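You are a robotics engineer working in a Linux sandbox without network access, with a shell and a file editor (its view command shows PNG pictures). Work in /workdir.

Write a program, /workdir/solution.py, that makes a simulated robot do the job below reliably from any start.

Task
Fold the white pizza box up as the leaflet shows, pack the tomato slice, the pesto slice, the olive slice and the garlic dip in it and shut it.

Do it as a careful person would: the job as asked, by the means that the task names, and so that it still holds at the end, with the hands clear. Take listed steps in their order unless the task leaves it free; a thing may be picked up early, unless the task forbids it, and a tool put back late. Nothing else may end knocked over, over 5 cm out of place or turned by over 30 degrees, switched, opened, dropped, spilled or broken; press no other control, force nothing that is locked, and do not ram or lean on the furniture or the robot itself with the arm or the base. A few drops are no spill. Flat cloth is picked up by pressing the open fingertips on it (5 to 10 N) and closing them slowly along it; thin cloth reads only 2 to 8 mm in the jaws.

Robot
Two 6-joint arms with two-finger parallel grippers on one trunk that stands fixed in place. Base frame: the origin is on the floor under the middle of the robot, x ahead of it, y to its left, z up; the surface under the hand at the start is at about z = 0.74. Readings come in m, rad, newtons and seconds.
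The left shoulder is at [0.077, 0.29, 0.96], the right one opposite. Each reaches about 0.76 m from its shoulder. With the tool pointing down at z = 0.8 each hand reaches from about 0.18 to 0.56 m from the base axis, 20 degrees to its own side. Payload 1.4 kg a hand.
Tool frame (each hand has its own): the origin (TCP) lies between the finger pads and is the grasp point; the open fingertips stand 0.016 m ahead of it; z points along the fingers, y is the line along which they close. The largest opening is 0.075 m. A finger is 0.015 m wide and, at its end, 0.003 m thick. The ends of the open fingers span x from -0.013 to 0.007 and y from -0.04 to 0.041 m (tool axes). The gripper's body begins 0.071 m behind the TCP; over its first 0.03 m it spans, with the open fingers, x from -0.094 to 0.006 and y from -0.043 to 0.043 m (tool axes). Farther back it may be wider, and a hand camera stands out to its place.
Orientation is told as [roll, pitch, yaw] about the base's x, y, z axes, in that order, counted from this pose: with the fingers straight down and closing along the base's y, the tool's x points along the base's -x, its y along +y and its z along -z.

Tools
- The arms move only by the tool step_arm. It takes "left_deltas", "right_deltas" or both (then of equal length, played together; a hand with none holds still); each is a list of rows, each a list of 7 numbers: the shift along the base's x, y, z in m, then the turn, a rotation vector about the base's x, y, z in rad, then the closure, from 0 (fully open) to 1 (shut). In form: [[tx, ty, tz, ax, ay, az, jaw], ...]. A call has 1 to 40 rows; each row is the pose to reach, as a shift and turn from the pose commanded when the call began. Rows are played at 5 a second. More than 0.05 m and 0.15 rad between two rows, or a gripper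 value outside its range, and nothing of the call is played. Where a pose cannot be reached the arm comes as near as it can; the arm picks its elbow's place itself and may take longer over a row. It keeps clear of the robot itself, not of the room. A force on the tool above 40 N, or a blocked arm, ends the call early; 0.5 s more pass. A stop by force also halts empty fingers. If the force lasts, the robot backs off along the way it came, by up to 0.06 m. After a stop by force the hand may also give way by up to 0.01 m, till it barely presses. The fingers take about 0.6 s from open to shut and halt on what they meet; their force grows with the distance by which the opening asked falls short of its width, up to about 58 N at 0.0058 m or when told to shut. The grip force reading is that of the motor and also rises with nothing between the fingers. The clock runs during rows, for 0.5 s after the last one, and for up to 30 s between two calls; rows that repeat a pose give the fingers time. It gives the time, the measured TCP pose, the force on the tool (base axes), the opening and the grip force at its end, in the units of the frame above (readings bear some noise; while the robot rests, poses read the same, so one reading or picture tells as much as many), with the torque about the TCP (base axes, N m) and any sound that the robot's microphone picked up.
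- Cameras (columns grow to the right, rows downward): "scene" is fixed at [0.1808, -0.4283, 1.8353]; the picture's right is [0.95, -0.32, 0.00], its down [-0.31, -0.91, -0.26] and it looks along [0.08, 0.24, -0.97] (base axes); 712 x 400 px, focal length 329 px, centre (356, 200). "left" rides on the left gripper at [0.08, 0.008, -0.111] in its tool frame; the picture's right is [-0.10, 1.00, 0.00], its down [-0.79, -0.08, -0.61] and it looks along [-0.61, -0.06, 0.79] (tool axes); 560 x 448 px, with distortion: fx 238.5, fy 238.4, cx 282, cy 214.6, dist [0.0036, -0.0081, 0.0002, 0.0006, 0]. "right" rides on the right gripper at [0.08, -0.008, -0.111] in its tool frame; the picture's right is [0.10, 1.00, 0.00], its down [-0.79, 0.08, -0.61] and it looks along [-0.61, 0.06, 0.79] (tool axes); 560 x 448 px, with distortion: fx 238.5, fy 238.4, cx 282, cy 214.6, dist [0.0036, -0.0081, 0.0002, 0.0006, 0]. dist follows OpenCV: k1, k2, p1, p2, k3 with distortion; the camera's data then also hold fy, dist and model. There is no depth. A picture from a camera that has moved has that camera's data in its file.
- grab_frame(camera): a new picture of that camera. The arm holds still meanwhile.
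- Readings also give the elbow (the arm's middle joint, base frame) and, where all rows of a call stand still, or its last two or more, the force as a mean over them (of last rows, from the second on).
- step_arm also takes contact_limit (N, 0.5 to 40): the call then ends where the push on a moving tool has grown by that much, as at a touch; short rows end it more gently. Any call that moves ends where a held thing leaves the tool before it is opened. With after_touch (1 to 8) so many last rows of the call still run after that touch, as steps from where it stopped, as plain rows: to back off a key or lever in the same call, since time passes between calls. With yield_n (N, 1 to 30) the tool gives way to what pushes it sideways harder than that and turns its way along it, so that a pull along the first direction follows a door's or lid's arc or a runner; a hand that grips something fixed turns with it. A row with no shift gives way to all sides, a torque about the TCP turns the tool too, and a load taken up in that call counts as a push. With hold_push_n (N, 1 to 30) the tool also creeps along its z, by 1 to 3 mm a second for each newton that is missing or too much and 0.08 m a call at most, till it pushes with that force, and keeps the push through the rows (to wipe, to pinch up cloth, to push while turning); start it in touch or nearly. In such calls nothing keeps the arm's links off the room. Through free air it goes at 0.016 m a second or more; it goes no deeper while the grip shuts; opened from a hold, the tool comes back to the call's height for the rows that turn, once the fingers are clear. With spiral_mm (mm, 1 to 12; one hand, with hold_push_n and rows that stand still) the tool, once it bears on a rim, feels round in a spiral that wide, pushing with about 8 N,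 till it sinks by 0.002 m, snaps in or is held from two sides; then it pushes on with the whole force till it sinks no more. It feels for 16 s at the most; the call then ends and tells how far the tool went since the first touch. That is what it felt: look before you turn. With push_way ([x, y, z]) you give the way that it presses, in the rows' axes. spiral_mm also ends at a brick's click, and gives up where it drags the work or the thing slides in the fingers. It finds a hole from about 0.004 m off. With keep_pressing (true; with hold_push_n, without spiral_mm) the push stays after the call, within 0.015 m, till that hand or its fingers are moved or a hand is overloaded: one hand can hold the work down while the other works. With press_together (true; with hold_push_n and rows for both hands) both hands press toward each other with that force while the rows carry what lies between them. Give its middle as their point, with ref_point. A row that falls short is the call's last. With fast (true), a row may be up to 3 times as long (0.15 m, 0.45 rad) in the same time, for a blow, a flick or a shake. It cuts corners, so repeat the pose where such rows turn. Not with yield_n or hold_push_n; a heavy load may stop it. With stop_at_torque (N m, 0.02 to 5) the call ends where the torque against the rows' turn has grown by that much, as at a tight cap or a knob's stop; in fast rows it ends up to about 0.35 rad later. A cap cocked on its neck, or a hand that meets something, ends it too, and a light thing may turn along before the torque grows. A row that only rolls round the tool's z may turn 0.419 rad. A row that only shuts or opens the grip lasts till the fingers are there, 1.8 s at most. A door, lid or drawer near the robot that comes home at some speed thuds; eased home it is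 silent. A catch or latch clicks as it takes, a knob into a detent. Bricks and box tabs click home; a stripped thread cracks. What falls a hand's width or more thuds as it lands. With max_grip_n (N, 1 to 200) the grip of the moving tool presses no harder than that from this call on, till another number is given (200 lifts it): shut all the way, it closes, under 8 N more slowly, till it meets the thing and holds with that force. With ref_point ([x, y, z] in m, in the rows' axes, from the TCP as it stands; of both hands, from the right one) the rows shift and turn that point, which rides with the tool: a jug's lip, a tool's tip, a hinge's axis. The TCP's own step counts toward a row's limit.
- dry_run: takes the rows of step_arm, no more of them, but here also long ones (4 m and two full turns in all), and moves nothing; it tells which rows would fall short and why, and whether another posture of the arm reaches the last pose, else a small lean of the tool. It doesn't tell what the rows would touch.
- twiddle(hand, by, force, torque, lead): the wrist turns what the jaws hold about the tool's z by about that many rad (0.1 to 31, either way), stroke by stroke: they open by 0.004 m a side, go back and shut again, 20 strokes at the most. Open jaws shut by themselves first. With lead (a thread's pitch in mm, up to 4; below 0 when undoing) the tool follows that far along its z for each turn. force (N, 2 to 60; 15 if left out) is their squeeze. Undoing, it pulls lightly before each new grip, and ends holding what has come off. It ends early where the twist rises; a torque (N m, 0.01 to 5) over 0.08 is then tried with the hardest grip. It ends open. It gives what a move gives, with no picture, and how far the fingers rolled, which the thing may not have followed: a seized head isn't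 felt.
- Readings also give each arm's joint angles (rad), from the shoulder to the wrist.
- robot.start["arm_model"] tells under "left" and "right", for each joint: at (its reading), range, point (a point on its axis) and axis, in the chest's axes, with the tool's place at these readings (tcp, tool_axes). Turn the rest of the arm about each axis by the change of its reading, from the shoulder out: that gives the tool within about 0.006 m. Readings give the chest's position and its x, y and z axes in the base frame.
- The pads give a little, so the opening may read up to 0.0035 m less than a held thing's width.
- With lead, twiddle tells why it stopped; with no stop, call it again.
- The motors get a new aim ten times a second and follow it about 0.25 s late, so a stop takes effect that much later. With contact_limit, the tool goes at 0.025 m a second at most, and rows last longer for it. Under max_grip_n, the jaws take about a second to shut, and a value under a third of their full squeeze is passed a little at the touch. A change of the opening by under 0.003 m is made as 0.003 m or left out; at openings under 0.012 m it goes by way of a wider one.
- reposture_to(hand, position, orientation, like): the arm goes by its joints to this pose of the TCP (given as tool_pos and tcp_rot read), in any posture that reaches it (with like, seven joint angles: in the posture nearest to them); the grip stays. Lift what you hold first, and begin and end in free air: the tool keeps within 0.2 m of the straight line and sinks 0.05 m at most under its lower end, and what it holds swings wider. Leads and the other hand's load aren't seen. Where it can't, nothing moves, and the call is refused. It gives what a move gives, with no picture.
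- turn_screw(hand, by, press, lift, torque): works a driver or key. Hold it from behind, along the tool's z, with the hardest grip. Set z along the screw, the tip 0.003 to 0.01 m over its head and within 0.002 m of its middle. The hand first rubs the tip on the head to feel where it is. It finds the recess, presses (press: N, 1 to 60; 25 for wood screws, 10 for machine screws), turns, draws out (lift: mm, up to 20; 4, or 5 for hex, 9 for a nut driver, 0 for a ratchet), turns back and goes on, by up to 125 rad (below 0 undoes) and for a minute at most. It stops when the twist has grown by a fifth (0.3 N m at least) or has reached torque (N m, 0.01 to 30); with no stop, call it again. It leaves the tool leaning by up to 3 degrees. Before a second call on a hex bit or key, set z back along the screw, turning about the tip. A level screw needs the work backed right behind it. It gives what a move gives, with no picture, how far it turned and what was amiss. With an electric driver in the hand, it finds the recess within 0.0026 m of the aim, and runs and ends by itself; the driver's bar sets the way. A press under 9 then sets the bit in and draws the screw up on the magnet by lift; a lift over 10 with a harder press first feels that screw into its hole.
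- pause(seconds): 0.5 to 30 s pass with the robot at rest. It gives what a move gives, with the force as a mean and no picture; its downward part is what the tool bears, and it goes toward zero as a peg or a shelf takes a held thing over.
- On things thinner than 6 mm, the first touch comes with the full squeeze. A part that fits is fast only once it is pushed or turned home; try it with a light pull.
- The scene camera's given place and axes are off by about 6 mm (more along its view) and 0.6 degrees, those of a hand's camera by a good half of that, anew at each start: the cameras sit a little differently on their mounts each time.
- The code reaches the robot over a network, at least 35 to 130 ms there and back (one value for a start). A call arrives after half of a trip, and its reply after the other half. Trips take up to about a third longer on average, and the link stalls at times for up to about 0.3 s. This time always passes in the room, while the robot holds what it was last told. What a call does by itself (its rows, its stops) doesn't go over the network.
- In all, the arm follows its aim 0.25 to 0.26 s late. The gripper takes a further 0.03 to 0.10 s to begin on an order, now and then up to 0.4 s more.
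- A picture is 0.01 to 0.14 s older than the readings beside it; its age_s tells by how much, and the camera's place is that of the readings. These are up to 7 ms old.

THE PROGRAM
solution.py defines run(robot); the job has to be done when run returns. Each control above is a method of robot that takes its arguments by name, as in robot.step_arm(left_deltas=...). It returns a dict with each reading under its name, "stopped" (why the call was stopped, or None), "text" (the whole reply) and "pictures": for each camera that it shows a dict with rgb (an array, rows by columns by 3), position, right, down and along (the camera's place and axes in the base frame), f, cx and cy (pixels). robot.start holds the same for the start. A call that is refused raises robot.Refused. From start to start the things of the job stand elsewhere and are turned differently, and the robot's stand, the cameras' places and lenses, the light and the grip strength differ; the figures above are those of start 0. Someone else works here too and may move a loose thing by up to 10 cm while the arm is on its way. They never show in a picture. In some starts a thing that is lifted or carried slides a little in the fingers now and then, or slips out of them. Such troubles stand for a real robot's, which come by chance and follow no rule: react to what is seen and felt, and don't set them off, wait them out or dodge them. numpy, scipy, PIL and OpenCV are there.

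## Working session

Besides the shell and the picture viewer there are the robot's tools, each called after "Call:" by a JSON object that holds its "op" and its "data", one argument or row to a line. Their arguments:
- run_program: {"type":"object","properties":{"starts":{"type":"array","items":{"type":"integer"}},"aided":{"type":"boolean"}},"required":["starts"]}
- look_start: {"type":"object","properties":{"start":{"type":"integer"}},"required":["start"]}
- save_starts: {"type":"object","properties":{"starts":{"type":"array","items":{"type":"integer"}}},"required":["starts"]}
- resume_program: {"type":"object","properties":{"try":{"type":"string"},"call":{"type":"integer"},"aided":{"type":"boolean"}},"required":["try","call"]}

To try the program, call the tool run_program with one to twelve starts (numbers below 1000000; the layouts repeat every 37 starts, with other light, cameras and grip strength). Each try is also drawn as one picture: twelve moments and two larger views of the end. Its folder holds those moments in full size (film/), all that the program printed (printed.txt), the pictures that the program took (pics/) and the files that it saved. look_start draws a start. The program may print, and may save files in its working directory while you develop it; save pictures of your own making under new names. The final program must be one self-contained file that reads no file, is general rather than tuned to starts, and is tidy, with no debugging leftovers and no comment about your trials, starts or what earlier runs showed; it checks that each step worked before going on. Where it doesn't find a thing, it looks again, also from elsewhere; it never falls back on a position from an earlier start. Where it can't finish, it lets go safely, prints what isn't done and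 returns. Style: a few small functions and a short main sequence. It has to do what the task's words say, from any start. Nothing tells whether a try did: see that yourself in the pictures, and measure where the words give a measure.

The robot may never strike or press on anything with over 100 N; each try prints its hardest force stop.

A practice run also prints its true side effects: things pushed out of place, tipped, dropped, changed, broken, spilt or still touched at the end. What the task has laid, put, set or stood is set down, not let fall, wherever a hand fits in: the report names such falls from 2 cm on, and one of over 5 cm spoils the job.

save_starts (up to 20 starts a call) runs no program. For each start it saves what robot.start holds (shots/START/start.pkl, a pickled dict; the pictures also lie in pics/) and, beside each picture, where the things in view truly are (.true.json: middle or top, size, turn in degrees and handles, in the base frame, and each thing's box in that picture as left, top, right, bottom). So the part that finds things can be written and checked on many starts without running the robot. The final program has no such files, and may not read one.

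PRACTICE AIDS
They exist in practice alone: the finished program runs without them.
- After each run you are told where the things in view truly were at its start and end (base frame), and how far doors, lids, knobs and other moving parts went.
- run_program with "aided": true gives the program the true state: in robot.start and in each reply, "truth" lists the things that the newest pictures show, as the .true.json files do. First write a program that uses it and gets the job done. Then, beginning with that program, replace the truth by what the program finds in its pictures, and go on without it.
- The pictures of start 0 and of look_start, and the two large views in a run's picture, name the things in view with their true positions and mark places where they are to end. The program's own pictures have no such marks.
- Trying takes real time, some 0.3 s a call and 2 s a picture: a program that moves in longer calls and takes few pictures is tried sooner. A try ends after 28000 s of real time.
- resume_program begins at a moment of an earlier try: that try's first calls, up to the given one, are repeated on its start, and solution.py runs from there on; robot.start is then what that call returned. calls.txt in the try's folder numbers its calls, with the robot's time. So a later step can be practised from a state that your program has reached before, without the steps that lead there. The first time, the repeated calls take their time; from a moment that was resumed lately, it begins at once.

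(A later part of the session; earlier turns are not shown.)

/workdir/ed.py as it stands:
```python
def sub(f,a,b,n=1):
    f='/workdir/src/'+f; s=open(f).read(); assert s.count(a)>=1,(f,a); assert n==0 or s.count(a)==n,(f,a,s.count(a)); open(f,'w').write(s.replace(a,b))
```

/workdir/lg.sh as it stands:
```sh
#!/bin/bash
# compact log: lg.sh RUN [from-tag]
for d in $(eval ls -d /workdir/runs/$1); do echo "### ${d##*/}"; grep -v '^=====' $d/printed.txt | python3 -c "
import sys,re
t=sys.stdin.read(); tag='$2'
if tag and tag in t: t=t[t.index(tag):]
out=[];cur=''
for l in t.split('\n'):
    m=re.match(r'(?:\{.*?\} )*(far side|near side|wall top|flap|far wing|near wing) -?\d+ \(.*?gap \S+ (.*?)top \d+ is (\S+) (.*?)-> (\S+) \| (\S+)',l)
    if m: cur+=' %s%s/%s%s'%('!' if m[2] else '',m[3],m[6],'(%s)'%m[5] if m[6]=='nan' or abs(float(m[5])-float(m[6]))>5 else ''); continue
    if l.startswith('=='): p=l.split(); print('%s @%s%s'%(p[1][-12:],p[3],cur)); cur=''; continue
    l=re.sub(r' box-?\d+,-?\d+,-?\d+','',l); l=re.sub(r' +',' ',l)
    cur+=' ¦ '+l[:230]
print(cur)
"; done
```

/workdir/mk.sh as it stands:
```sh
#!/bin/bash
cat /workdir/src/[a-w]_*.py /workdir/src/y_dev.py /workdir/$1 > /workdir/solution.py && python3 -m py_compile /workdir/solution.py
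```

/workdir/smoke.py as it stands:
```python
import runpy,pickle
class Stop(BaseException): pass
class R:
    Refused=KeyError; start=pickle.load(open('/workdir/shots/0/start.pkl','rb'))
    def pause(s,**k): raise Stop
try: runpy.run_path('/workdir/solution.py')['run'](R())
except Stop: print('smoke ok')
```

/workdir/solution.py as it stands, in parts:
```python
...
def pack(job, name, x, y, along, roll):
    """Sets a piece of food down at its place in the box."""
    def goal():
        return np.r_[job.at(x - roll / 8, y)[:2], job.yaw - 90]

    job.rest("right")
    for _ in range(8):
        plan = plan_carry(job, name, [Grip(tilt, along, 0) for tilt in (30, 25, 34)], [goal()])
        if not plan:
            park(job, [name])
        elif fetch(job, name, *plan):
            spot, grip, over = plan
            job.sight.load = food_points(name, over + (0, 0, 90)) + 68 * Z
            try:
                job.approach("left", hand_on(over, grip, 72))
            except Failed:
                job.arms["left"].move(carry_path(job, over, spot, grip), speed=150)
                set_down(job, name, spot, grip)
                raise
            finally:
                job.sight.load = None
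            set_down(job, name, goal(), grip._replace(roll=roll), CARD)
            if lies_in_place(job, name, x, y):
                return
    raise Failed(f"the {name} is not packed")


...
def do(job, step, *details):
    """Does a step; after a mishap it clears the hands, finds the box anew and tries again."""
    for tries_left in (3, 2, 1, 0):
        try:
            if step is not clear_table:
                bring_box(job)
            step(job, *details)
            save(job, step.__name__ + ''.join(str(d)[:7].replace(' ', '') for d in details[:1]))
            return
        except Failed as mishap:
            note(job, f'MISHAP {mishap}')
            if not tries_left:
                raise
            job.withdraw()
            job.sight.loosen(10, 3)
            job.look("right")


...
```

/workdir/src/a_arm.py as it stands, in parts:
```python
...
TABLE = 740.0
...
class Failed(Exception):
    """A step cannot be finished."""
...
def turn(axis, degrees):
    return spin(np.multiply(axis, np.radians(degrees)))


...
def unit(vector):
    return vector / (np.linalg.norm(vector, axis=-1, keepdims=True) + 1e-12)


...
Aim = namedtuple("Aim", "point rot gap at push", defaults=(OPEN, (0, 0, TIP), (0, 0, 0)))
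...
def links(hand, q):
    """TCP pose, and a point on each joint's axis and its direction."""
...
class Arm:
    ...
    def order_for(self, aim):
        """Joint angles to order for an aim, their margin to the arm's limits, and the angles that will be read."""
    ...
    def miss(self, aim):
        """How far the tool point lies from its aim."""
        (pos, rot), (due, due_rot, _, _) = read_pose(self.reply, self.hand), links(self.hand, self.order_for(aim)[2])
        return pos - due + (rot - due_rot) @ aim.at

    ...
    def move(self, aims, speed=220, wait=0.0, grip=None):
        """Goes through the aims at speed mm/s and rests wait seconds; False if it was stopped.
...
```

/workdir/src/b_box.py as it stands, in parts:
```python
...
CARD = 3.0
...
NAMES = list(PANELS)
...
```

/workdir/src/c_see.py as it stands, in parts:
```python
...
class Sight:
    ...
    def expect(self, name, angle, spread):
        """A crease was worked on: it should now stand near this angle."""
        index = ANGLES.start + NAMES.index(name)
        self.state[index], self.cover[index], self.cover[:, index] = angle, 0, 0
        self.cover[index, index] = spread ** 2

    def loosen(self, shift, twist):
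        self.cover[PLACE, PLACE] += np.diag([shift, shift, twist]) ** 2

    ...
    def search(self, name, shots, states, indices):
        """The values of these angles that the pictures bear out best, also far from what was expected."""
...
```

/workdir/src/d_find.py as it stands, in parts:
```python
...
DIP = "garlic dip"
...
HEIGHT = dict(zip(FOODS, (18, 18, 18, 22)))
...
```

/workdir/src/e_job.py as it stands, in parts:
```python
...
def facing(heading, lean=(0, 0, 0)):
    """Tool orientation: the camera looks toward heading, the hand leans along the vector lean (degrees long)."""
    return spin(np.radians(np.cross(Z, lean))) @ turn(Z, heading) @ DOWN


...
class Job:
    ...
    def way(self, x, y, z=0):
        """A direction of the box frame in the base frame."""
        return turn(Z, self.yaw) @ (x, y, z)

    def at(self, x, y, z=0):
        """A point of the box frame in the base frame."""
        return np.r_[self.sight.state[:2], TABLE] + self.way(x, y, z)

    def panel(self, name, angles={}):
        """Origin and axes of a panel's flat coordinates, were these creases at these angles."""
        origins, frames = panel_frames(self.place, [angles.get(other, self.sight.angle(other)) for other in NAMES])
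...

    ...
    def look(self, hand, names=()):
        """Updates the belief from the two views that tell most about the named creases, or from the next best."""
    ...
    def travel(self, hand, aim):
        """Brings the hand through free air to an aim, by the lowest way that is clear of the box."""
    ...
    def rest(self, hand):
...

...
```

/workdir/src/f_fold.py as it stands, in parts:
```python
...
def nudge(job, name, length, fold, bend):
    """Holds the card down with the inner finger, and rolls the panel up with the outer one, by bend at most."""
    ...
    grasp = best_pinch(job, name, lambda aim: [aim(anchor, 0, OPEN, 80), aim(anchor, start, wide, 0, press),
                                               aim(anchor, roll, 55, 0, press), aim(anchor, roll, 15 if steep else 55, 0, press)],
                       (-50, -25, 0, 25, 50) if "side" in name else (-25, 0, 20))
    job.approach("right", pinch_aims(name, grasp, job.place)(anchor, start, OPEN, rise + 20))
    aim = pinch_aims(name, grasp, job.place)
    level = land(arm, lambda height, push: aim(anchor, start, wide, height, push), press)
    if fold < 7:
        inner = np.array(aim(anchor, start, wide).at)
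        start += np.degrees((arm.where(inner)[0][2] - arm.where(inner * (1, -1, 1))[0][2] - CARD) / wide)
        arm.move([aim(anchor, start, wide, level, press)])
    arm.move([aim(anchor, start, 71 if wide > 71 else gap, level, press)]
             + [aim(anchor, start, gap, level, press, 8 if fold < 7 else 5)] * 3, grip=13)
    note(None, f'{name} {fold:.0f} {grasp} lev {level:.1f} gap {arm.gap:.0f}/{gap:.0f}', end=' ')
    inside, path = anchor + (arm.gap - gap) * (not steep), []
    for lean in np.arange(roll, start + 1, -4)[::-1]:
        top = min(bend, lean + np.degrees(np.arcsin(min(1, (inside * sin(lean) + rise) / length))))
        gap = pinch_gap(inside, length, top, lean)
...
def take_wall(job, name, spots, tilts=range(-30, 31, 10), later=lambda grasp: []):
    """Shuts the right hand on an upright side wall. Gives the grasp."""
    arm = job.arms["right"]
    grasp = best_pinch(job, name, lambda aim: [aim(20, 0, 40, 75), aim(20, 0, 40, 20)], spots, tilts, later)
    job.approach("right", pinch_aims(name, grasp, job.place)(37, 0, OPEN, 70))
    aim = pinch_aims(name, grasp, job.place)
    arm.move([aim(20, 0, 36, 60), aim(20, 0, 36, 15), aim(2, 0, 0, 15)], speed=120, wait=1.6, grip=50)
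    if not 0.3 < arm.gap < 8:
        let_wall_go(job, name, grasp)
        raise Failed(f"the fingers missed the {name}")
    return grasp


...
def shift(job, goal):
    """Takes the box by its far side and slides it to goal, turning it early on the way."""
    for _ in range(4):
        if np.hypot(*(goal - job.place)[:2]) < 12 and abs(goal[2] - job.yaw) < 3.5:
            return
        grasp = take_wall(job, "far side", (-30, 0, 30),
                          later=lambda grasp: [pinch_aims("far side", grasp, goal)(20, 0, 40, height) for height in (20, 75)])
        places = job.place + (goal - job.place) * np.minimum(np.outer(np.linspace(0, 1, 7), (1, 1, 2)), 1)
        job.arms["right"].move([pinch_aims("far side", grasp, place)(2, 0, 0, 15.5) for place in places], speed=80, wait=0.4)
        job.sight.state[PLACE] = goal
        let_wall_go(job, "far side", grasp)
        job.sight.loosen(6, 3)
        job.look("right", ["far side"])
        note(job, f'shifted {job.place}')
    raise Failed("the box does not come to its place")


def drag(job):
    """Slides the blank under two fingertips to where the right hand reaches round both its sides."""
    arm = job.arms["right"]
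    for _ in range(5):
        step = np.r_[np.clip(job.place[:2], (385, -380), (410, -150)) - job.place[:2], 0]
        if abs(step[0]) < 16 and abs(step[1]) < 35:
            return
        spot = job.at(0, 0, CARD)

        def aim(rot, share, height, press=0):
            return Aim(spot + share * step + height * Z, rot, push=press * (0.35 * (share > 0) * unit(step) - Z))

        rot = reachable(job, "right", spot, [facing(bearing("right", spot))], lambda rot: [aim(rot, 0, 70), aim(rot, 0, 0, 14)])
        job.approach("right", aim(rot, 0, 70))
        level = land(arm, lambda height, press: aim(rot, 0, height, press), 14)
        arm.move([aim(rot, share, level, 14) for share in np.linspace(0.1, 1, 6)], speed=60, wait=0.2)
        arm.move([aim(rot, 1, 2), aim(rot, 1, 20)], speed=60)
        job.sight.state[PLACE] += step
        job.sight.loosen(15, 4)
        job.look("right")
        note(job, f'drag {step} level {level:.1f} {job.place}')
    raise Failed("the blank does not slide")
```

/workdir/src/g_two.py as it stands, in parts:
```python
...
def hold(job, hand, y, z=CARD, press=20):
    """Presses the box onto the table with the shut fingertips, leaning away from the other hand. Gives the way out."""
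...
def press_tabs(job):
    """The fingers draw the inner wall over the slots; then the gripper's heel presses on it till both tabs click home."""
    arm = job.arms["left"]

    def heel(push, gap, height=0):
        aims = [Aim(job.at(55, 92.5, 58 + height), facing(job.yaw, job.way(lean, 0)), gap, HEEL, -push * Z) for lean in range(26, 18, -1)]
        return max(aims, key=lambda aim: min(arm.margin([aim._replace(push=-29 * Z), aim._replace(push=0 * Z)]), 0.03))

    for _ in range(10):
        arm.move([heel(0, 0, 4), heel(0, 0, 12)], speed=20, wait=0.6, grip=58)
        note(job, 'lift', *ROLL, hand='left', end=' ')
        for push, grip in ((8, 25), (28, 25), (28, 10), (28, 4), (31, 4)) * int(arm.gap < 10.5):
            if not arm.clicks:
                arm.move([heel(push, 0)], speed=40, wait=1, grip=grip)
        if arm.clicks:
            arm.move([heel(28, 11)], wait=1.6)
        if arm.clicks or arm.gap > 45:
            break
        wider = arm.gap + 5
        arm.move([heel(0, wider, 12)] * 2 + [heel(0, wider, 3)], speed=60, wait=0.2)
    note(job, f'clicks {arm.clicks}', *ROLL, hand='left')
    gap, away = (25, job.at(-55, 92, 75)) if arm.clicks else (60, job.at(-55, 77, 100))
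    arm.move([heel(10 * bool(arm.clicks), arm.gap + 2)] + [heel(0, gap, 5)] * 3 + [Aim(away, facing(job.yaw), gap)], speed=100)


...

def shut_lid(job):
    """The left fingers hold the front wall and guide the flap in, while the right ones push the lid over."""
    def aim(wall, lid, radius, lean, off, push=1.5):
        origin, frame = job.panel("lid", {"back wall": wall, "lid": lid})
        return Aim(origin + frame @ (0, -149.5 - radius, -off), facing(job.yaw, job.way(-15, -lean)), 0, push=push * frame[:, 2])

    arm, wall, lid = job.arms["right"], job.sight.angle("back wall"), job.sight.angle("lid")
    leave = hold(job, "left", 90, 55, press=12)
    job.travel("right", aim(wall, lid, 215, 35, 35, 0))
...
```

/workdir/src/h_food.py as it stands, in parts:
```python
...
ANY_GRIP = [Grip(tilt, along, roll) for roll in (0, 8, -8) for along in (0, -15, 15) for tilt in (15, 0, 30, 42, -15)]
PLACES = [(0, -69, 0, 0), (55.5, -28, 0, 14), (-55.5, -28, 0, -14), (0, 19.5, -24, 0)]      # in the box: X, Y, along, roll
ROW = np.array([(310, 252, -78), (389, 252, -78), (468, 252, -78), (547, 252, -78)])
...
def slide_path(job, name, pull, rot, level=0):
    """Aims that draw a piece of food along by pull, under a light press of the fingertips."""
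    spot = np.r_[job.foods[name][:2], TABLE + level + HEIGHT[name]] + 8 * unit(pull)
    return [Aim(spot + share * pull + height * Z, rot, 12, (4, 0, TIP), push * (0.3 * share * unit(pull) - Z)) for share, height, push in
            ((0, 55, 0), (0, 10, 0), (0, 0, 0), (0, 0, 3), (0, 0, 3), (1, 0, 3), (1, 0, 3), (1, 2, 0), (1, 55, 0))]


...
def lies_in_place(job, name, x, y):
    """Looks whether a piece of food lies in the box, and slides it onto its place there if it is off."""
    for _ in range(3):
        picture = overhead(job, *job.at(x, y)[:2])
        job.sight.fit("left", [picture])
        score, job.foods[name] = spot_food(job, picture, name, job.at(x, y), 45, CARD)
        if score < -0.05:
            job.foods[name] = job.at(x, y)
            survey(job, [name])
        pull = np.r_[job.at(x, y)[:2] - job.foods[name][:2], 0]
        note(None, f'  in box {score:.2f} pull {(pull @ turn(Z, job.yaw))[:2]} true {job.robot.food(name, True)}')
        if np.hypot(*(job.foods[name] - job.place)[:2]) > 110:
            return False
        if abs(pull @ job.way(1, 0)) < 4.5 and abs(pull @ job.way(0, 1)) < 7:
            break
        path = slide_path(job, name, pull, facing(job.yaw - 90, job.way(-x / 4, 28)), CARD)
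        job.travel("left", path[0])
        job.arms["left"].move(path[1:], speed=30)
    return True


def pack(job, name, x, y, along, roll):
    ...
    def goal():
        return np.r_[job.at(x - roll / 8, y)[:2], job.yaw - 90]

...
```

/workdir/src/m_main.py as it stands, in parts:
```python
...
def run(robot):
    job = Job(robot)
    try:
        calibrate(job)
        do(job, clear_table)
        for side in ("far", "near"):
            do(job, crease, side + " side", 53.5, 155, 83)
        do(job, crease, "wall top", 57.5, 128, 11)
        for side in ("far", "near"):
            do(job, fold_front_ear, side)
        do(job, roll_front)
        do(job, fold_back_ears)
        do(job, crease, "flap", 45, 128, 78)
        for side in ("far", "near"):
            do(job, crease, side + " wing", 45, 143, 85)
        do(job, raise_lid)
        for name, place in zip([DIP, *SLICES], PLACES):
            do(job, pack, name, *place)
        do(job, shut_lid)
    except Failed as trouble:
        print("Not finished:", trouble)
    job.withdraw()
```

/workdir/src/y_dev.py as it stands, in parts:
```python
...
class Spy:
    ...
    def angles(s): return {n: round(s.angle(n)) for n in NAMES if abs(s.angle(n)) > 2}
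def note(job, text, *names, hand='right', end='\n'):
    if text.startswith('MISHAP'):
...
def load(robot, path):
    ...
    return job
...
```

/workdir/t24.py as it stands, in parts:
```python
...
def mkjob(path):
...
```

```bash
cd /workdir; cp solution.py v/sol_073.py; ./lg.sh '073_start{0,13}' "== raise_lid" | cut -c1-1100; ./lg.sh '073_start15' "== packtomato" | cut -c1-900;  for s in 3 5 6 10 11 12 16 17; do echo -n "$s: "; grep -E '^(.*\] )?(tucked|push 18|push 5)' runs/073_start$s/printed.txt | sed -E 's/ box.*//; s/ +/ /g' | tr '\n' ';'; tail -n 3 runs/073_start$s/printed.txt | head -1 | cut -c1-30; done
```

```text
### 073_start0
raise_lid @546
packgarlic @564 ¦ gar 0.28 moved [-0.9 -0. ] err [-3.8 -0.2] gar 0.25 moved [-0.1 -0. ] err [-3.9 -0.2] (30, 0, 0) gap 50/7 ¦ {see 557 l 64/137 [0.4 3.2 1. ] wall top 78+10} {see 564 l 111/173 [0.2 2.6 1. ] wall top 78+10} in box 0.34 pull [-1.8 -2.2] true [ 1 -66 14 -53 0]
packtomato @581 ¦ tom 0.23 moved [-1.2 1.7] err [-3.2 4.7] tom 0.21 moved [-0.2 1. ] err [-3.4 5.7] (30, 0, 0) gap 44/3 ¦ {see 575 l 42/78 [0.1 2.8 1. ] wall top 78+10} {see 581 l 100/132 [-0.1 2.4 1. ] wall top 78+10} in box 0.25 pull [2.8 0.7] true [ 51 -29 12 0 0]
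packpestos @612 ¦ slid [ 67.6 -18.1 0. ] [ 66.4 -17.9 0. ] | g12/0 F1,0,-2  ¦ pes 0.26 moved [ 0.3 -0.9] err [-3.5 0.8] pes 0.26 moved [-0.3 0.1] err [-3.8 0.9] (-15, 0, 0) gap 42/5 ¦ pes 0.26 moved [-0.6 -0.4] err [-3.6 2.6] pes 0.25 moved [-0.1 -0.8] err [-3.7 1.8] (30, 0, 0) gap 44/2 ¦ {see 606 l 46/85 [-0.2 2.4 1. ] wall top 78+10} {see 612 l 187/260 [0.1 2.3 1. ] wall top 78+10} in box 0.30 pull [-1.1 -0.3] true [-54 -27 12 1 0]
packolives @632 ¦ oli 0.28 moved [1.4 2.6] err [-3.6 4.6] oli 0.24 moved [-0.4 2.2] err [-4.1 6.8] (30, -24, 0) gap 45/2 ¦ {see 622 l 96/199 [0.1 2.2 1. ] wall top 78+10} {see 628 l 106/160 [0.1 2.1 1. ] wall top 78+10} in box 0.20 pull [-6.8 13.5] true [ 2 13 23 0 11] ¦ {see 632 l 104/159 [0.1 2. 1. ] wall top 78+10} in box 0.21 pull [ 1.5 -5.2] true [-2 22 10 0 1]
shut_lid @652 ¦ {see 635 l 146/217 [0.1 2. 1. ] wall top 78+10} hold 3.4 tucked [0.3 3.7 1.7] | nan 85 95 88 89 g0/45 F-2,0,2  ¦ push 4 | nan 92 89 88 89 g0/45 F1,-1,2  ¦ push 10 | nan 92 89 88 89 g0/45 F0,-2,10  ¦ push 18 | nan 92 89 88 89 g0/44 F1,0,16  ¦ push 5 | nan 92 89 88 89 g0/44 F0,-2,3  ¦ {see 652 r 319/423 [-0.4 4.5 0.9] wall top 78+10} -> 93 | 90 92 nan 88 89 g75/0 F-3,0,-1 
 ¦ 
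### 073_start13
raise_lid @608
packgarlic @624 ¦ gar 0.25 moved [-3.3 0.4] err [-10.5 -1.7] gar 0.23 moved [-0.2 0.1] err [-10.7 -1.6] (30, 0, 0) gap 50/7 ¦  in box 0.31 pull [0. 0.8] true [ 0 -69 14 65 0]
packtomato @640 ¦ tom 0.25 moved [-2.2 -1.9] err [-12.2 -3.9] tom 0.26 moved [-0.6 -0.1] err [-12.8 -4. ] (30, 0, 0) gap 43/4 ¦  in box 0.26 pull [-0.7 -1.9] true [ 56 -25 12 0 0]
packpestos @658 ¦ pes 0.27 moved [-2.8 -1.3] err [-11.8 -2.3] pes 0.27 moved [-0.1 -1.1] err [-11.9 -3.4] (30, 0, 0) gap 44/3 ¦  in box 0.27 pull [ 0.8 -1.4] true [-56 -25 12 -1 0]
packolives @674 ¦ oli 0.28 moved [-1.2 -5.5] err [-12.2 -2.5] oli 0.26 moved [-0. 0.2] err [-12.2 -2.3] (30, -24, 0) gap 43/4 ¦  in box 0.19 pull [-0.2 2.4] true [ 0 17 12 0 0]
shut_lid @726 ¦ hold 2.4 [! 682 32 (right hand): the force on the tool passed its limit at 56 N ] tucked [ 0.6 -16.6 92.9] | nan 40 79 83 90 g0/0 F0,-3,4  ¦ MISHAP the lid does not go in between the walls | g0/0 F-1,1,0  ¦ hold 2.4 [! 698 31 (right hand): the force on the tool passed its limit at 53 N ] tucked [ -2.7 -16.5 88.2] | nan 40 78 79 90 g0/0 F-2,-3,5  ¦ MISHAP the lid does not go in between the walls | g0/0 F-2,2,-1  ¦ hold 2.9 tucked [-1.2 -1.4 -0.6] | 38 nan nan nan nan g0/44 F0,0,1  ¦ push 4 | 38 nan nan nan nan g0/44 F0,-1,0  ¦ push 10 | 38 nan nan nan nan g0/44 F-1,0,0  ¦ push 18 | 38 nan nan nan nan g0/44 F0,0,-2  ¦ push 5 | 38 nan nan nan nan g0/44 F2,0,-1  ¦ {see 726 r 227/420 [-12.7 3. -0.8] back wall 33+57 lid 15+73 flap 76+14 far wing 79+11} -> 88 | 33 15 76 79 90 g73/0 F-2,0,-1 
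 ¦ 
### 073_start15
packtomato @566
packpestos @592 ¦ pes 0.30 moved [-0. -0.1] err [-18. 5.9] pes 0.30 moved [-0.2 0.3] err [-18.2 6.2] (30, 0, 0) gap 45/2 ¦ [! 577 5 (left hand): LEFT] in box 0.27 pull [-7.6 -0.5] true [-47 -28 10 -1 0] ¦  in box 0.27 pull [-5.7 -0.4] true [-49 -28 10 -1 0] ¦  in box 0.28 pull [-4.9 -0.2] true [-50 -28 10 -1 0]
packolives @608 ¦ oli 0.31 moved [ 0.3 -2.4] err [-15.7 6.6] oli 0.30 moved [-0.7 -0.1] err [-16.3 6.5] (30, -24, 0) gap 43/4 ¦  in box 0.26 pull [-1.8 -2.3] true [ 1 21 12 1 0]
shut_lid @628 ¦ hold 2.5 tucked [1. 2.4 2.1] | nan 84 92 88 88 g0/38 F-1,-1,1  ¦ push 4 | nan 91 89 88 88 g0/39 F-1,-2,2  ¦ push 10 | nan 92 89 88 88 g0/39 F-1,0,6  ¦ push 18 | nan 92 88 88 88 g0/39 F1,-1,16  ¦ push 5 | nan 92 88 88 88 g0/39 F0,1,1  ¦ -> 93 | 90 92 88 88 88 g75/0 F-2,0,-1 
 ¦ 
3: push 18 | nan 92 88 88 88 g0/35 F1,0,13;push 5 | nan 92 88 88 88 g0/35 F1,0,2;-> 93 | 90 92 88 88 88 g75/0 F
5: push 18 | nan 92 89 89 88 g0/41 F1,-4,25;push 5 | nan 92 89 89 88 g0/40 F-2,-4,10;-> 89 | 88 91 88 89 88 g75/0 F
6: push 18 | nan 92 88 89 90 g0/42 F0,0,12;push 5 | nan 92 88 89 90 g0/41 F-1,0,0;-> 92 | 90 92 88 89 90 g75/0 F
10: push 18 | nan 92 88 90 89 g0/43 F0,-1,14;push 5 | nan 92 89 90 89 g0/43 F-1,-1,2;-> 90 | 88 92 88 90 89 g72/0 F
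11: push 18 | nan 92 89 88 88 g0/41 F2,-1,17;push 5 | nan 92 89 88 88 g0/41 F0,-2,3;{see 569 r 286/336 [-8.2 -1.8 
12: push 18 | nan 92 88 88 88 g0/40 F0,0,15;push 5 | nan 92 88 88 88 g0/39 F-1,-1,1;-> 93 | 90 92 88 88 88 g75/0 F
16: push 18 | nan 92 89 88 88 g0/42 F0,-1,15;push 5 | nan 92 89 88 88 g0/42 F0,-1,3;-> 91 | nan 92 88 88 88 g75/0 
17: push 18 | nan 92 89 89 91 g0/34 F1,-1,16;push 5 | nan 92 89 89 91 g0/34 F1,0,4;{see 607 r 272/383 [4.2 3.8 0.
```

```bash
cd /workdir; ./lg.sh '073_start{3,5,14}' "== fold_front_earnear" | sed -n '1,3p;/###/,+2p' | uniq | sed -E 's/\{see[^}]*\} //g' | cut -c1-1300; for s in 0 3 5 6 10 11 12 13 15 16 17; do echo -n "$s: ";  ./lg.sh "073_start$s" | grep -E '^crease' | sed -E 's/\{see[^}]*\} //g; s/¦ (drag|shifted)[^¦]* F[-0-9,]* //g; s/crease//; s/ @[0-9]*//' | tr '\n' ';' | tr -s ' ' | cut -c1-420; done; grep 'far wing' runs/073_start13/printed.txt | cut -c1-160 | head
```

```text
### 073_start14
ront_earnear @527
 ¦ hold -0.6 scooped | 0 11 14 g0/43 F1,0,0  ¦ FORCED -> [49, 25, 64] | 49 30 57 g75/0 F-1,-1,-1  ¦ MISHAP the front wall's tabs do not lock ¦ 
### 073_start3
ront_earnear @262
roll_front @328 ¦ shifted [388.6 -93.9 1.7] | g75/0 F2,0,0  ¦ hold -0.0 scooped | 0 4 17 g0/41 F-1,0,1  ¦ FORCED seek right 42/271 -> 172/270 [13. 9.2 -3.3] ¦ -> [47, 6, 71] | 49 12 63 g75/0 F-1,-2,-1  ¦ MISHAP the front wall's tabs do not lock | g75/0 F-1,-2,-1  ¦ shifted [392.5 -94. 1.3] | g75/0 F0,0,0  ¦ hold -0.4 scooped | 92 14 74 g48/1 F3,3,2  ¦ lift | 91 57 122 g8/39 F4,0,-2  ¦ [! 320 heard: click, click] clicks 2 | 90 89 91 g10/0 F3,2,27  ¦ -> [89, 88, 92] | 90 88 91 g72/0 F0,1,1 
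### 073_start5
ront_earnear @281
roll_front @340 ¦ hold -0.4 scooped | 0 8 19 g0/37 F1,0,-1  ¦ FORCED -> [53, 11, 69] | 49 15 69 g75/0 F0,1,1  ¦ MISHAP the front wall's tabs do not lock | g75/0 F0,1,1  ¦ shifted [389. -94. 1.9] | g73/0 F-4,0,0  ¦ hold 0.8 scooped | 90 16 74 g48/1 F0,2,0  ¦ lift | 90 57 122 g8/40 F-2,0,-5  ¦ [! 329 heard: click, click] clicks 2 | 90 90 91 g10/0 F3,0,28  ¦ -> [89, 88, 92] | 90 88 91 g75/0 F2,2,-1 
0: farsid 14/14 55/28 73/33 92/52 142/84;nearsi 0/0 ¦ [! 168 3 (right hand): the force on the tool passed its limit at 40 N ] near side 0 (0, 1, 0) lev -1.3 gap 70/68 top 41 is 1 -> 1 | 1 g75/0 F1,0,0 39/16 50/28 !43/43 141/83 150/89;wallto 18/4 20/7 20/18;flap 47/20 87/41 136/80;farwin 10/10 67/36 148/88;nearwi 0/0 4/4 49/20 !38/38 143/83 150/89;
3: farsid 41/16 58/30 88/46 141/83;nearsi 14/14 59/30 76/42 140/82;wallto 20/4 20/8 4/17;flap 49/20 85/47 136/80;farwin 48/21 87/49 149/88;nearwi 44/17 !36/36 147/88;
5: farsid 40/14 !28/28 79/42 140/82 146/87;nearsi 42/16 53/28 !39/39 138/81 146/87;wallto 19/5 20/9 21/19(25);flap 49/20 !38/38 136/80;farwin 14/14 73/39 150/89;nearwi 1/1 45/17 72/40 148/88;
6: farsid 39/14 60/31 89/50 142/84;nearsi 1/1 4/4 44/16 62/32 74/40 139/82 148/88;wallto 20/4 21/8 24/17(25);flap 46/18 65/34 133/79;farwin 50/20 83/36 150/89;nearwi 16/16 72/39 144/85 150/90;
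10: farsid 43/16 62/33 92/51 !117/72 148/87;nearsi 4/4 6/6 20/20 59/31 90/50 140/83 146/87;wallto 18/6 17/9 14/22;flap 49/20 78/44 135/80;farwin 19/19 70/37 138/79 145/85 151/90;nearwi 48/20 !37/37 150/89;
11: farsid 41/15 62/32 87/48 143/84;nearsi 41/16 58/30 89/49 143/85;wallto 16/5 16/9 16/22;flap 49/20 !42/42 136/81;farwin 4/4 50/21 81/42 147/87;nearwi 47/19 74/39 148/88;
12: farsid 9/9 54/28 85/46 ¦ far side 46 (0, -1, 0) lev -0.1 gap 63/69 [! 153 16 (right hand): LEFT] top 155 is 116 seek right 86/324 -> 280/340 [-27.3 -1.9 2.6] ¦ -> 73 | 72 g75/0 F2,0,0 148/88;nearsi ¦ [! 178 3 (right hand): the force on the tool passed its limit at 40 N ] near side -0 (0, 1, 0) lev -0.2 gap 69/68 top 40 is 0 -> 2 | 0 g73/0 F0,0,0 42/16 61/32 98/55 144/85;wallto 18/5 18/9 19/18;flap 47/18 !39/39 129/76
13: farsid 13/13 57/29 ¦ [! 121 4 (right hand): the force on the tool passed its limit at 40 N ] far side 30 (0, -1, 0) lev -1.5 gap 65/68 top 84 is 84 -> 48 | 47 g75/0 F0,1,0 ¦ far side 48 (0, -1, 0) lev -1.0 gap 65/69 [! 135 17 (right hand): LEFT] top 155 is 116 seek right 57/282 -> 260/317 [-23.8 9.7 2.7] ¦ -> 70 | 70 g74/0 F-2,-2,0 139/82 138/82 140/83;nearsi 0/0 0/0 0/0 41/15 57/29 66/35 ¦ near side 36 (0, 1, 0) lev
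15: farsid 19/14 60/32 92/52 142/84;nearsi 4/4 43/17 61/32 93/52 141/84 139/84 144/86;wallto 17/5 17/9 15/21;flap 47/19 81/45 133/78;farwin 4/4 53/23 86/48 145/86;nearwi 2/2 48/19 69/38 137/81 148/88;
16: farsid 15/15 53/28 80/41 140/82 148/88;nearsi 41/17 !30/30 90/50 !117/72 !127/87;wallto 15/6 15/11 15/23;flap 48/20 !43/42 135/80;farwin 47/20 73/38 149/88;nearwi 48/19 82/37 148/88;
17: farsid 41/15 !28/28 85/48 140/83;nearsi ¦ [! 145 3 (right hand): the force on the tool passed its limit at 40 N ] near side -0 (0, -1, 0) lev 0.6 gap 68/68 top 39 is 0 -> 2 | 0 g75/0 F-1,1,-1 42/15 63/34 !36/34 136/80 132/88;wallto 18/4 18/8 22/17(23);flap 49/20 90/50 137/81;farwin 5/5 56/24 97/54 146/85 151/89;nearwi 3/3 47/18 !39/39 145/86 152/91;
far wing 0 (0, 1, 0) lev -1.1 gap 68/68 top 47 is 6 -> 6 | 6 g75/0 F-1,1,0 box403,-86,2 
far wing 6 (0, 1, 0) lev -0.8 gap 67/68 top 53 is 54 -> 23 | 23 g75/0 F-1,0,0 box403,-86,2 
far wing 23 (0, -1, 0) lev -0.8 gap 67/68 top 87 is 74 -> 37 | 38 g75/0 F-4,-1,-1 box395,-84,1 
far wing 37 (0, -1, 0) lev -0.8 gap 63/68 top 143 is 146 -> 86 | 87 g74/0 F-2,-1,-1 box392,-84,0 
{see 726 r 227/420 [-12.7   3.   -0.8] back wall 33+57 lid 15+73 flap 76+14 far wing 79+11} -> 88 | 33 15 76 79 90 g73/0 F-2,0,-1 box403,-83,2 
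```

```bash
cd /workdir; cat > t25.py <<'E'
from t24 import *
np.set_printoptions(precision=1,suppress=True,linewidth=200)
print([''.join(w[0] for w in n.split()) for n in NAMES])
for run,lo,hi in [a.split(':') for a in sys.argv[1:]]:
    for f in sorted(glob.glob(f'runs/{run}/fit_*.pkl')):
        n=int(f[-7:-4])
        if int(lo)<=n<=int(hi):
            name,pics,before,mount,place,true=pickle.load(open(f,'rb')); print(run[2:],n,name[0],' '.join('%4.1f'%t for t in true))
E
python3 t25.py 073_start13:670:715; for s in 0 10 15; do n=$(grep -o '== packolives.* call [0-9]*' runs/072_start$s/printed.txt | grep -o '[0-9]*$'); python3 t25.py 072_start$s:$n:$((n+4)) | tail -1; grep tucked runs/072_start$s/printed.txt | head -1 | cut -c1-200; done;  for s in 3 5 6 12; do n=$(grep -o '== packolives.* call [0-9]*' runs/073_start$s/printed.txt | grep -o '[0-9]*$'); python3 t25.py 073_start$s:$n:$((n+4)) | tail -1; done
```

```text
['f', 'fw', 'wt', 'iw', 'bw', 'l', 'f', 'fs', 'fw', 'ffe', 'fbe', 'ns', 'nw', 'nfe', 'nbe']
3_start13 674 l  nan 89.5 89.6 89.7  nan -1.5 79.1 91.1  nan 89.6  nan 89.3 89.9 89.6  nan
3_start13 677 l  nan 89.5 89.6 89.7  nan -1.5 79.1 91.1  nan 89.6  nan 89.3 89.9 89.6  nan
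3_start13 691 r  nan 89.5 89.3 89.9 36.5  nan  nan 90.1  nan  nan 89.9 89.3 89.9 89.6 87.8
3_start13 693 l  nan 89.5 89.3 89.9 36.5  nan  nan  nan  nan 89.6 89.9 89.3 89.9 89.6 87.8
3_start13 707 r  nan 89.5 88.8 90.4 40.0 17.2  nan  nan  nan  nan 89.9 89.2 89.9 89.6 87.8
3_start13 709 l  nan 89.5 88.8 90.4 40.0  nan  nan  nan  nan 89.6 89.9 89.2 89.9 89.6 87.8
2_start0 636 l  nan 89.6 77.5 101.5  nan -1.7 80.5 89.5  nan 89.6  nan 88.6 82.5 89.6  nan
{see 636 l 150/233 [-0.1  2.4  1.2] wall top 78+11} hold 4.1 [! 641  32 (right hand): the force on the tool passed its limit at 47 N ] tucked | nan 40 80 78 82 g0/0 F-1,-3,5 box396,-91,2 
2_start10 635 l  nan 89.5 86.2 93.0  nan -1.6 79.3 89.9  nan 89.6  nan 89.4 80.8 89.6  nan
hold 1.7 [! 641  32 (right hand): the force on the tool passed its limit at 54 N ] tucked | nan 40 79 80 79 g0/0 F-2,-6,12 box391,-100,1 
2_start15 620 l  nan 89.6 78.1 101.0  nan -1.7 80.7 90.8  nan 89.6  nan 88.6 83.4 89.6  nan
{see 620 l 154/205 [-12.3   5.7   0.9] wall top 78+10} hold 3.9 [! 625  32 (right hand): the force on the tool passed its limit at 49 N ] tucked | nan 40 81 75 83 g10/0 F-3,-6,12 box397,-94,0 
3_start3 575 l  nan 89.5 87.7 91.5  nan -1.7 80.2 89.3  nan 89.6  nan 89.1 87.4 89.6  nan
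3_start5 616 l  nan 89.5 87.8 91.4  nan -1.6 80.2 90.1  nan 89.6  nan 89.1 87.9 89.6  nan
3_start6 634 l  nan 89.5 87.4 91.8  nan -1.5 79.4 89.3  nan 89.6  nan 89.2 89.7 89.6  nan
3_start12 610 l  nan 89.5 89.9 89.4  nan -1.6 80.6 90.0  nan 89.6  nan 89.2 87.1 89.6  nan
```

```bash
cd /workdir; cat > t26.py <<'E'
from t24 import *
import os
for d in sorted(glob.glob('runs/07[23]_start*')):
    t=open(d+'/printed.txt').read(); marks=[(int(m[2]),m[1]) for m in re.finditer(r'== (\S+) call (\d+)',t)]
    names=[m[1] for m in marks]
    if 'raise_lid' not in names: continue
    lo=marks[names.index('fold_front_earnear')][0]; out=''; last=None
    for f in sorted(glob.glob(d+'/fit_*.pkl')):
        n=int(f[-7:-4])
        if n<lo or n>marks[names.index('raise_lid')][0]+60: continue
        name,pics,before,mount,place,true=pickle.load(open(f,'rb')); v=true[NAMES.index('far side')]
        if np.isfinite(v) and (last is None or abs(v-last)>0.25):
            step=next((m[1] for m in marks if m[0]>=n),'')
            out+=' %s:%.1f'%(step.replace('crease','').replace('fold_','')[:6],v); last=v
    print(d[5:],out)
E
python3 t26.py
```

```text
072_start0  front_:84.0 roll_f:88.8 nearwi:89.6
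072_start1  front_:83.3 roll_f:89.2
072_start10  front_:87.6 roll_f:89.4 raise_:89.9
072_start15  front_:83.7 roll_f:88.8 raise_:90.8
072_start2  front_:83.5 roll_f:89.2
072_start4  front_:83.2 roll_f:88.8
072_start9  front_:85.2 roll_f:89.3
073_start0  front_:83.8 roll_f:88.8
073_start10  front_:87.6 roll_f:89.4
073_start11  front_:84.3 roll_f:88.8 raise_:89.9
073_start12  front_:87.6 roll_f:89.3 farwin:90.1
073_start13  front_:83.3 roll_f:89.3 raise_:91.1
073_start15  front_:84.0 roll_f:89.0 raise_:89.6
073_start16  front_:87.8 roll_f:89.7 nearwi:90.0
073_start17  front_:82.8 roll_f:88.8
073_start3  front_:83.2 roll_f:89.2
073_start5  front_:87.0 roll_f:89.3 raise_:90.1
073_start6  front_:83.9 roll_f:89.2
```

```bash
cd /workdir; sed -n '/== fold_front_earnear/,$p' runs/073_start14/printed.txt | cut -c1-250 | head -8;  ./lg.sh "073_start14" | sed -n '2,7p' | sed -E 's/\{see[^}]*\} //g' | cut -c1-1500 | tail -n 5; grep -h MISHAP runs/073_start*/printed.txt | grep -o 'MISHAP[^|]*' | sort | uniq -c
```

```text
== fold_front_earnear call 527 t 1331
hold -0.6 scooped | 0 11 14 g0/43 F1,0,0 box379,-96,0 
FORCED -> [49, 25, 64] | 49 30 57 g75/0 F-1,-1,-1 box379,-97,0 
MISHAP the front wall's tabs do not lock
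==========================================================================================================================================================================================================================================================
creasefarsid @187 ¦ drag [-36.1 0. 0. ] level -1.2 [ 437.8 -379.1 -4.5] | g75/0 F-1,0,0  ¦ drag [-27.8 0. 0. ] level -0.1 [ 422.3 -377. -4. ] | g75/0 F1,0,1  41/15 56/28 81/45 141/83
creasenearsi @443 ¦ [! 193 2 (right hand): the force on the tool passed its limit at 40 N ] near side -0 (0, 1, 0) lev 0.6 gap 72/68 top 42 is 0 -> 1 | 0 g74/0 F-1,1,1  1/1 ¦ [! 222 4 (right hand): the force on the tool passed its limit at 43 N ] near side 1 (0, 1, 0) lev -0.6 gap 69/68 top 42 is 0 -> 0 | 0 g73/0 F-1,0,-1  1/1 0/0 0/0 43/16 53/27 72/39 135/80 ¦ MISHAP the near side does not stay up | g75/0 F1,0,-1  ¦ drag [-16.1 1.4 0. ] level -0.7 [ 425.5 -381.4 -5.8] | g75/0 F-3,0,0  ¦ near side 80 (0, 1, 0) lev -0.2 gap 55/61 [! 351 19 (right hand): LEFT] top 155 is 118 MISHAP the right arm does not reach [ 357. -374. 769.] | g22/1 F2,-1,4  ¦ drag [-48.1 12.8 0. ] level 0.5 [ 436.4 -385.7 -10.3] | g73/0 F-1,2, ¦ drag [-26.4 5.7 0. ] level -0.6 [ 432.8 -384.9 -10.1] | g73/0 F0,0,0  ¦ drag [-22.8 4.9 0. ] level -0.7 [ 431.4 -384.8 -10. ] | g73/0 F-1,0,1  ¦ drag [-21.4 4.8 0. ] level -0.6 [ 429.7 -384.7 -9.9] | g73/0 F-1,1,-1  ¦ drag [-19.7 4.7 0. ] level -0.6 [ 427.6 -384.5 -9.9] | g73/0 F1,-4,1  ¦ MISHAP the blank does not slide | g73/0 F1,-4,1  ¦ drag [-18.2 5.1 0. ] level -0.4 [ 422.2 -383.1 -9.8] | g73/0 F-1,1,- 148/88
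creasewallto @498 ¦ shifted [386.4 -90.6 2.5] | g75/0 F1,0,0  21/2 24/6 28/14(24)
front_earfar @512 ¦ far front ear miss [ 5.2 -3.3 1.5] | 148 89 g0/44 F-1,1,-1  ¦ -> 87 | 87 83 g74/0 F0,0,0 
ront_earnear @527 ¦ near front ear miss [-4.3 -0.3 -1.3] | 147 89 g0/44 F1,1,1  ¦ -> 88 | 88 88 g75/0 F-1,-2,0 
      1 MISHAP the blank does not slide 
      1 MISHAP the front wall's tabs do not lock
      2 MISHAP the front wall's tabs do not lock 
      2 MISHAP the lid does not go in between the walls 
      1 MISHAP the near side does not stay up 
      1 MISHAP the right arm does not reach [ 357. -374.  769.] 
```

```bash
cd /workdir; cat > t27.py <<'E'
import glob,re,numpy as np
print('drag')
for d in sorted(glob.glob('runs/073_start*')):
    t=open(d+'/printed.txt').read(); o=''
    for m in re.finditer(r'drag \[ *(\S+) +(\S+) +\S+ *\] level \S+ \[ *(\S+) +(\S+)',t):
        s=np.array(m.groups(),float); o+=' %.0f>%.0f'%(np.hypot(*s[:2]), np.hypot(s[2]-np.clip(s[2],385,410),s[3]-np.clip(s[3],-380,-150)))
    print(d[14:],o,end=';')
print('\nnear side flat')
R=[]
for d in sorted(glob.glob('runs/07[023]_start*')):
    t=re.sub(r'\{[^}]*\} ','',open(d+'/printed.txt').read())
    for l in t.split('\n'):
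        m=re.search(r'near side (-?\d+) \((\S+), (\S+), (\S+)\) lev (\S+) gap (\d+)/.*is (\S+) .*\| (\S+) .*box(\d+),(-?\d+),(-?\d+)',l)
        if m and int(m[1])<(7 if '073' in d else 3): R.append((d[7]+d[14:],int(m[9]),int(m[10]),int(m[11]),m[2],m[3],m[4],m[5],m[6],m[7],'F' if '40 N' in l or '43 N' in l else ''))
for r in sorted(R,key=lambda r:r[2]): print(*r,end=' | ')
E
python3 t27.py
```

```text
drag
0  30>2 37>4;10  36>19 19>16;11  70>22 22>12;12  77>30 30>15;13  88>29 29>14 52>21;14  36>28 28>12 16>16 50>27 27>23 23>22 22>20 20>18 19>13;15 ;16  24>5;17 ;3  28>3;5  126>37 37>13;6 ;
near side flat
314 384 -386 -4 0 1 0 0.6 72 0 F | 314 384 -386 -4 0 1 0 -0.5 72 1  | 314 384 -386 -4 0 1 0 -0.6 69 0 F | 314 383 -386 -4 0 1 0 -0.0 70 1  | 314 383 -386 -4 0 1 0 0.5 69 0  | 314 383 -386 -4 0 1 0 0.5 71 0  | 314 383 -386 -4 0 1 0 0.3 69 43  | 214 385 -384 -4 0 1 0 0.6 68 42  | 215 386 -277 18 0 -1 0 -0.9 68 41  | 315 386 -277 18 0 -1 0 -1.0 66 4  | 315 389 -276 18 0 -1 0 -0.6 67 43  | 310 387 -246 -10 0 1 0 -1.0 66 4  | 30 381 -242 -24 0 1 0 0.0 67 0  | 30 379 -242 -24 0 1 0 -0.4 66 39  | 30 377 -241 -24 0 1 0 -1.3 70 1 F | 210 379 -240 -9 0 1 0 -1.5 66 41  | 317 386 -238 26 0 -1 0 0.6 68 0 F | 317 385 -238 26 0 -1 0 1.2 68 42  | 20 378 -236 -23 0 1 0 -0.3 68 15  | 20 378 -235 -23 0 1 0 -0.5 68 0  | 20 377 -235 -23 0 1 0 -0.6 70 0 F | 311 417 -210 5 0 1 0 0.2 68 41  | 22 420 -204 12 0 1 0 -0.3 68 0  | 22 442 -196 11 0 1 0 -0.2 67 0  | 22 441 -195 11 0 1 0 -0.3 68 0  | 22 444 -194 11 0 1 0 -0.1 67 1  | 24 382 -194 31 0 -1 0 -1.3 66 14  | 29 373 -175 -17 0 1 0 -0.3 68 41  | 33 381 -165 -7 0 1 0 -0.3 66 14  | 23 384 -164 -6 0 1 0 -0.2 66 40  | 312 394 -163 -1 0 1 0 -0.2 69 0 F | 312 393 -163 -1 0 1 0 -0.3 67 42  | 21 372 -146 -17 0 1 0 -0.0 68 2  | 21 372 -146 -17 0 1 0 0.2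 68 40  | 316 382 -145 -8 0 1 0 0.4 69 41  | 35 385 -142 -6 0 1 0 -0.1 68 42  | 313 384 -135 -18 0 1 0 -0.3 66 0  | 313 384 -134 -18 0 1 0 -0.3 68 0  | 36 377 -134 26 0 -1 0 -0.9 62 1  | 313 381 -133 -18 0 1 0 -0.8 67 0  | 313 379 -133 -18 0 1 0 -0.7 66 41  | 36 380 -133 26 0 -1 0 -1.3 69 44  | 36 382 -132 26 0 -1 0 -1.3 62 4  | 26 390 -131 27 0 -1 0 -1.8 70 43 F | 26 392 -130 26 0 -1 0 -1.6 60 0  | 
```

```bash
cd /workdir; sed -n '141,147p' runs/073_start17/calls.txt | cut -c1-200; sed -n '189,194p' runs/073_start14/calls.txt | cut -c1-200; sed -n '174,179p' runs/073_start12/calls.txt | cut -c1-200
```

```text
141 356.7 s grab_frame
142 358.1 s step_arm
143 359.5 s step_arm
144 360.3 s step_arm
145 361.4 s step_arm
146 363.8 s step_arm
147 365.8 s step_arm
189 479.2 s grab_frame
190 480.7 s step_arm
191 482.2 s step_arm
192 483.0 s step_arm
193 483.9 s step_arm
194 486.3 s step_arm
174 447.8 s grab_frame
175 449.4 s step_arm
176 450.8 s step_arm
177 451.6 s step_arm
178 452.7 s step_arm
179 455.1 s step_arm
```

```bash
cd /workdir; cat > /tmp/e1.py <<'E'
from ed import sub
sub('f_fold.py','[0][2] - CARD) / wide)','[0][2] - 2.6) / wide)')
sub('f_fold.py','''    for _ in range(10):
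        fold = job.sight.angle(seen)
        if fold > goal:
            return
        bend = min(bend + 5 * (fold > 0.55 * bend), 158)
        job.sight.expect(seen, nudge(job, name, length, fold, bend), 12)
''','''    for _ in range(14):
        fold = job.sight.angle(seen)
        if fold > goal:
            return
        job.sight.expect(seen, nudge(job, name, length, fold, bend + 5 * (fold > bend / 2)), 12)
''')
sub('m_main.py','53.5, 155, 83)','53.5, 153, 82)')
sub('m_main.py','45, 143, 85)','45, 145, 86.5)')
sub('f_fold.py','''aim(20, 0, 36, 15), aim(2, 0, 0, 15)], speed=120''','''aim(20, 0, 36, 15), aim(2, -2.5, 0, 15)], speed=120''')
sub('f_fold.py','''place)(2, 0, 0, 15.5) for place''','''place)(2, -2.5, 0, 15.5) for place''')
sub('f_fold.py','''"""Shuts the right hand on an upright side wall. Gives the grasp."""''','''"""Shuts the right hand on an upright panel, leaning so as not to bend it inward. Gives the grasp."""''')
sub('f_fold.py','''        step = np.r_[np.clip(job.place[:2], (385, -380), (410, -150)) - job.place[:2], 0]
        if abs(step[0]) < 16 and abs(step[1]) < 35:
''','''        step = np.r_[np.clip(job.place[:2], (392, -370), (402, -160)) - job.place[:2], 0]
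        if abs(step[0]) < 24 and abs(step[1]) < 45:
''')
sub('f_fold.py','(0.35 * (share > 0) * unit(step) - Z)','(0.55 * (share > 0) * unit(step) - Z)')
sub('h_food.py','PLACES = [(0, -69, 0, 0), (55.5, -28, 0, 14), (-55.5, -28, 0, -14), (0, 19.5, -24, 0)]      #','PLACES = [(0, -71, 0, 0), (55.5, -28, 0, 14), (-55, -28, 0, -14), (0, 20, -24, 0)]          #')
sub('h_food.py','job.at(x - roll / 8, y)','job.at(x - roll / 10, y - along / 8)')
sub('h_food.py','abs(pull @ job.way(1, 0)) < 4.5 and abs(pull @ job.way(0, 1)) < 7','abs(pull @ job.way(1, 0)) < 3.8 and abs(pull @ job.way(0, 1)) < 6')
sub('h_food.py','''    spot = np.r_[job.foods[name][:2], TABLE + level + HEIGHT[name]] + 8 * unit(pull)
''','''    lengthwise = (name != DIP) * (unit(pull) @ turn(Z, job.foods[name][2]) @ Y) ** 4
    spot = np.r_[job.foods[name][:2], TABLE + level + HEIGHT[name]] + (8 + 17 * lengthwise) * unit(pull)
''')
s=open('src/g_two.py').read(); s=s[:s.index('def shut_lid')]+'''def lid_aim(job, wall, lid, radius, lean, off, push=1.5):
    """The shut fingertips stand off the lid's outer face, with back wall and lid at these angles."""
    origin, frame = job.panel("lid", {"back wall": wall, "lid": lid})
    return Aim(origin + frame @ (0, -149.5 - radius, -off), facing(job.yaw, job.way(-15, -lean)), 0, push=push * frame[:, 2])


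def tuck_lid(job):
    """The left fingers hold the front wall and guide the flap in, while the right ones push the lid over; False if it jams."""
    arm, wall, lid = job.arms["right"], job.sight.angle("back wall"), job.sight.angle("lid")
    leave = hold(job, "left", 90, 55, press=12)
    job.travel("right", lid_aim(job, wall, lid, 215, 35, 35, 0))
    keys = [(wall, lid, 165, 35, 10), (90, lid, 165, 30, 5), (90, 45, 140, 22, 3), (90, 82, 110, 20, 2)]
    path = [lid_aim(job, wall, lid, 165, 35, 35, 0)]
    path += [lid_aim(job, *key) for a, b in zip(keys, keys[1:]) for key in np.linspace(a, b, 9)[1:]]
    tucked = arm.move(path, speed=100, wait=0.4) and np.linalg.norm(arm.miss(path[-1])) < 20
    note(job, f'tucked {arm.miss(path[-1])}', 'back wall', 'lid', 'flap', 'far wing', 'near wing')
    if not tucked:
        arm.move(path[8::-1], speed=100)
    job.arms["left"].move(leave)
    job.rest("left")
    return tucked


def press_lid(job):
    """Presses the tucked lid home; False if the fingers find nothing to bear on."""
    arm, pushes = job.arms["right"], [lid_aim(job, 90, 90, 130, 15, 1.5, push) for push in (4, 10, 18, 5)]
    for aim in pushes[:3]:
        arm.move([aim], speed=60, wait=1)
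    borne = arm.miss(pushes[2])[2] > -8
    note(job, f'push {arm.miss(pushes[2])}', 'back wall', 'lid', 'flap', 'far wing', 'near wing')
    arm.move(pushes[3:], speed=60, wait=8)
    arm.move([lid_aim(job, 90, 90, 130, 15, off, 0) for off in (1.5, 40)], speed=40, wait=3)
    return borne


def shut_lid(job):
    if job.sight.angle("back wall") + job.sight.angle("lid") > 174:
        return
    shut = tuck_lid(job) and press_lid(job)
    for name, angle in (("back wall", 90 if shut else 45), ("lid", 90 if shut else 15)):
        job.sight.expect(name, angle, 8)
    job.sight.loosen(8, 2)
    job.look("right", ["back wall", "lid"])
    note(job, f"-> {job.sight.angle('back wall'):.0f} {job.sight.angle('lid'):.0f}", 'back wall', 'lid', 'flap', 'far wing', 'near wing')
    if job.sight.angle("back wall") + job.sight.angle("lid") <= 174:
        raise Failed("the lid does not stay shut")
'''
open('src/g_two.py','w').write(s)
E
python3 /tmp/e1.py; grep -h -o 'push 18.*' runs/073_start{3,13}/printed.txt; cat > t28.py <<'E'
from t24 import *
job=mkjob('runs/073_start3/ck_packolives.pkl'); a=job.arms['right']
for p in (4,10,18):
    aim=lid_aim(job,90,90,130,15,1.5,p); o,m,r=a.order_for(aim); (p0,r0,_,_),(p1,r1,_,_)=links('right',o),links('right',r); print(p,p0-p1+(r0-r1)@aim.at)
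E
python3 t28.py
```

```text
push 18 | nan 92 88 88 88 g0/35 F1,0,13 box383,-94,2 
push 18 | 38 nan nan nan nan g0/44 F0,0,-2 box403,-83,2 
4 [-3.58 -4.51 -3.44]
10 [ -9.08 -11.37  -8.24]
18 [-16.6  -20.64 -13.98]
```

```bash
cd /workdir; cat > /tmp/e1.py <<'E'
from ed import sub
sub('g_two.py','borne = arm.miss(pushes[2])[2] > -8','borne = np.linalg.norm(arm.miss(pushes[2])) < 20')
E
python3 /tmp/e1.py
cat > final.py <<'E'
import glob,re,py_compile
src=''.join(open(f).read() for f in sorted(glob.glob('/workdir/src/[a-w]_*.py')))
src=''.join(l for l in src.splitlines(True) if not re.match(r'\s*(note|save)\(',l) and not l.rstrip().endswith('# dev'))
src=src.replace('except Failed as mishap:','except Failed:')
open('/workdir/solution.py','w').write(src); py_compile.compile('/workdir/solution.py',doraise=True)
print(len(src.splitlines()),'lines; longest',max(map(len,src.splitlines())))
E
python3 final.py; python3 -m pyflakes solution.py 2>&1 | head; cat x0.py; sed -i 's/if o.get(.grip.)==10/if o.get("grip")==10/' t18.py; timeout 550 python3 t18.py '(2,13,14)' 2 2>&1 | cut -c1-220 | tail -12; ./mk.sh x0.py && python3 smoke.py
```

```text
1573 lines; longest 142
python3.13: No module named pyflakes

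Not finished: the far wing does not stay up
2 creasefar wing 24s; Not finished: the far wing does not stay up
13 creasefar wing 22s; Not finished: the far wing does not stay up
14 creasefar wing 24s; 
fold_front_earnear apart 12 fold_ear<fold_front_ear:1128 box [388. -92.   5.] tip [-56.  64.  35.] q [-47.  34. 112.  10. -18.  32.]
roll_front ml 4 press_tabs<roll_front:1224 box [392. -87.  -1.] tip [55. 92. 63.] q [-37.  72.  45.  86. -15. -35.]
smoke ok
```

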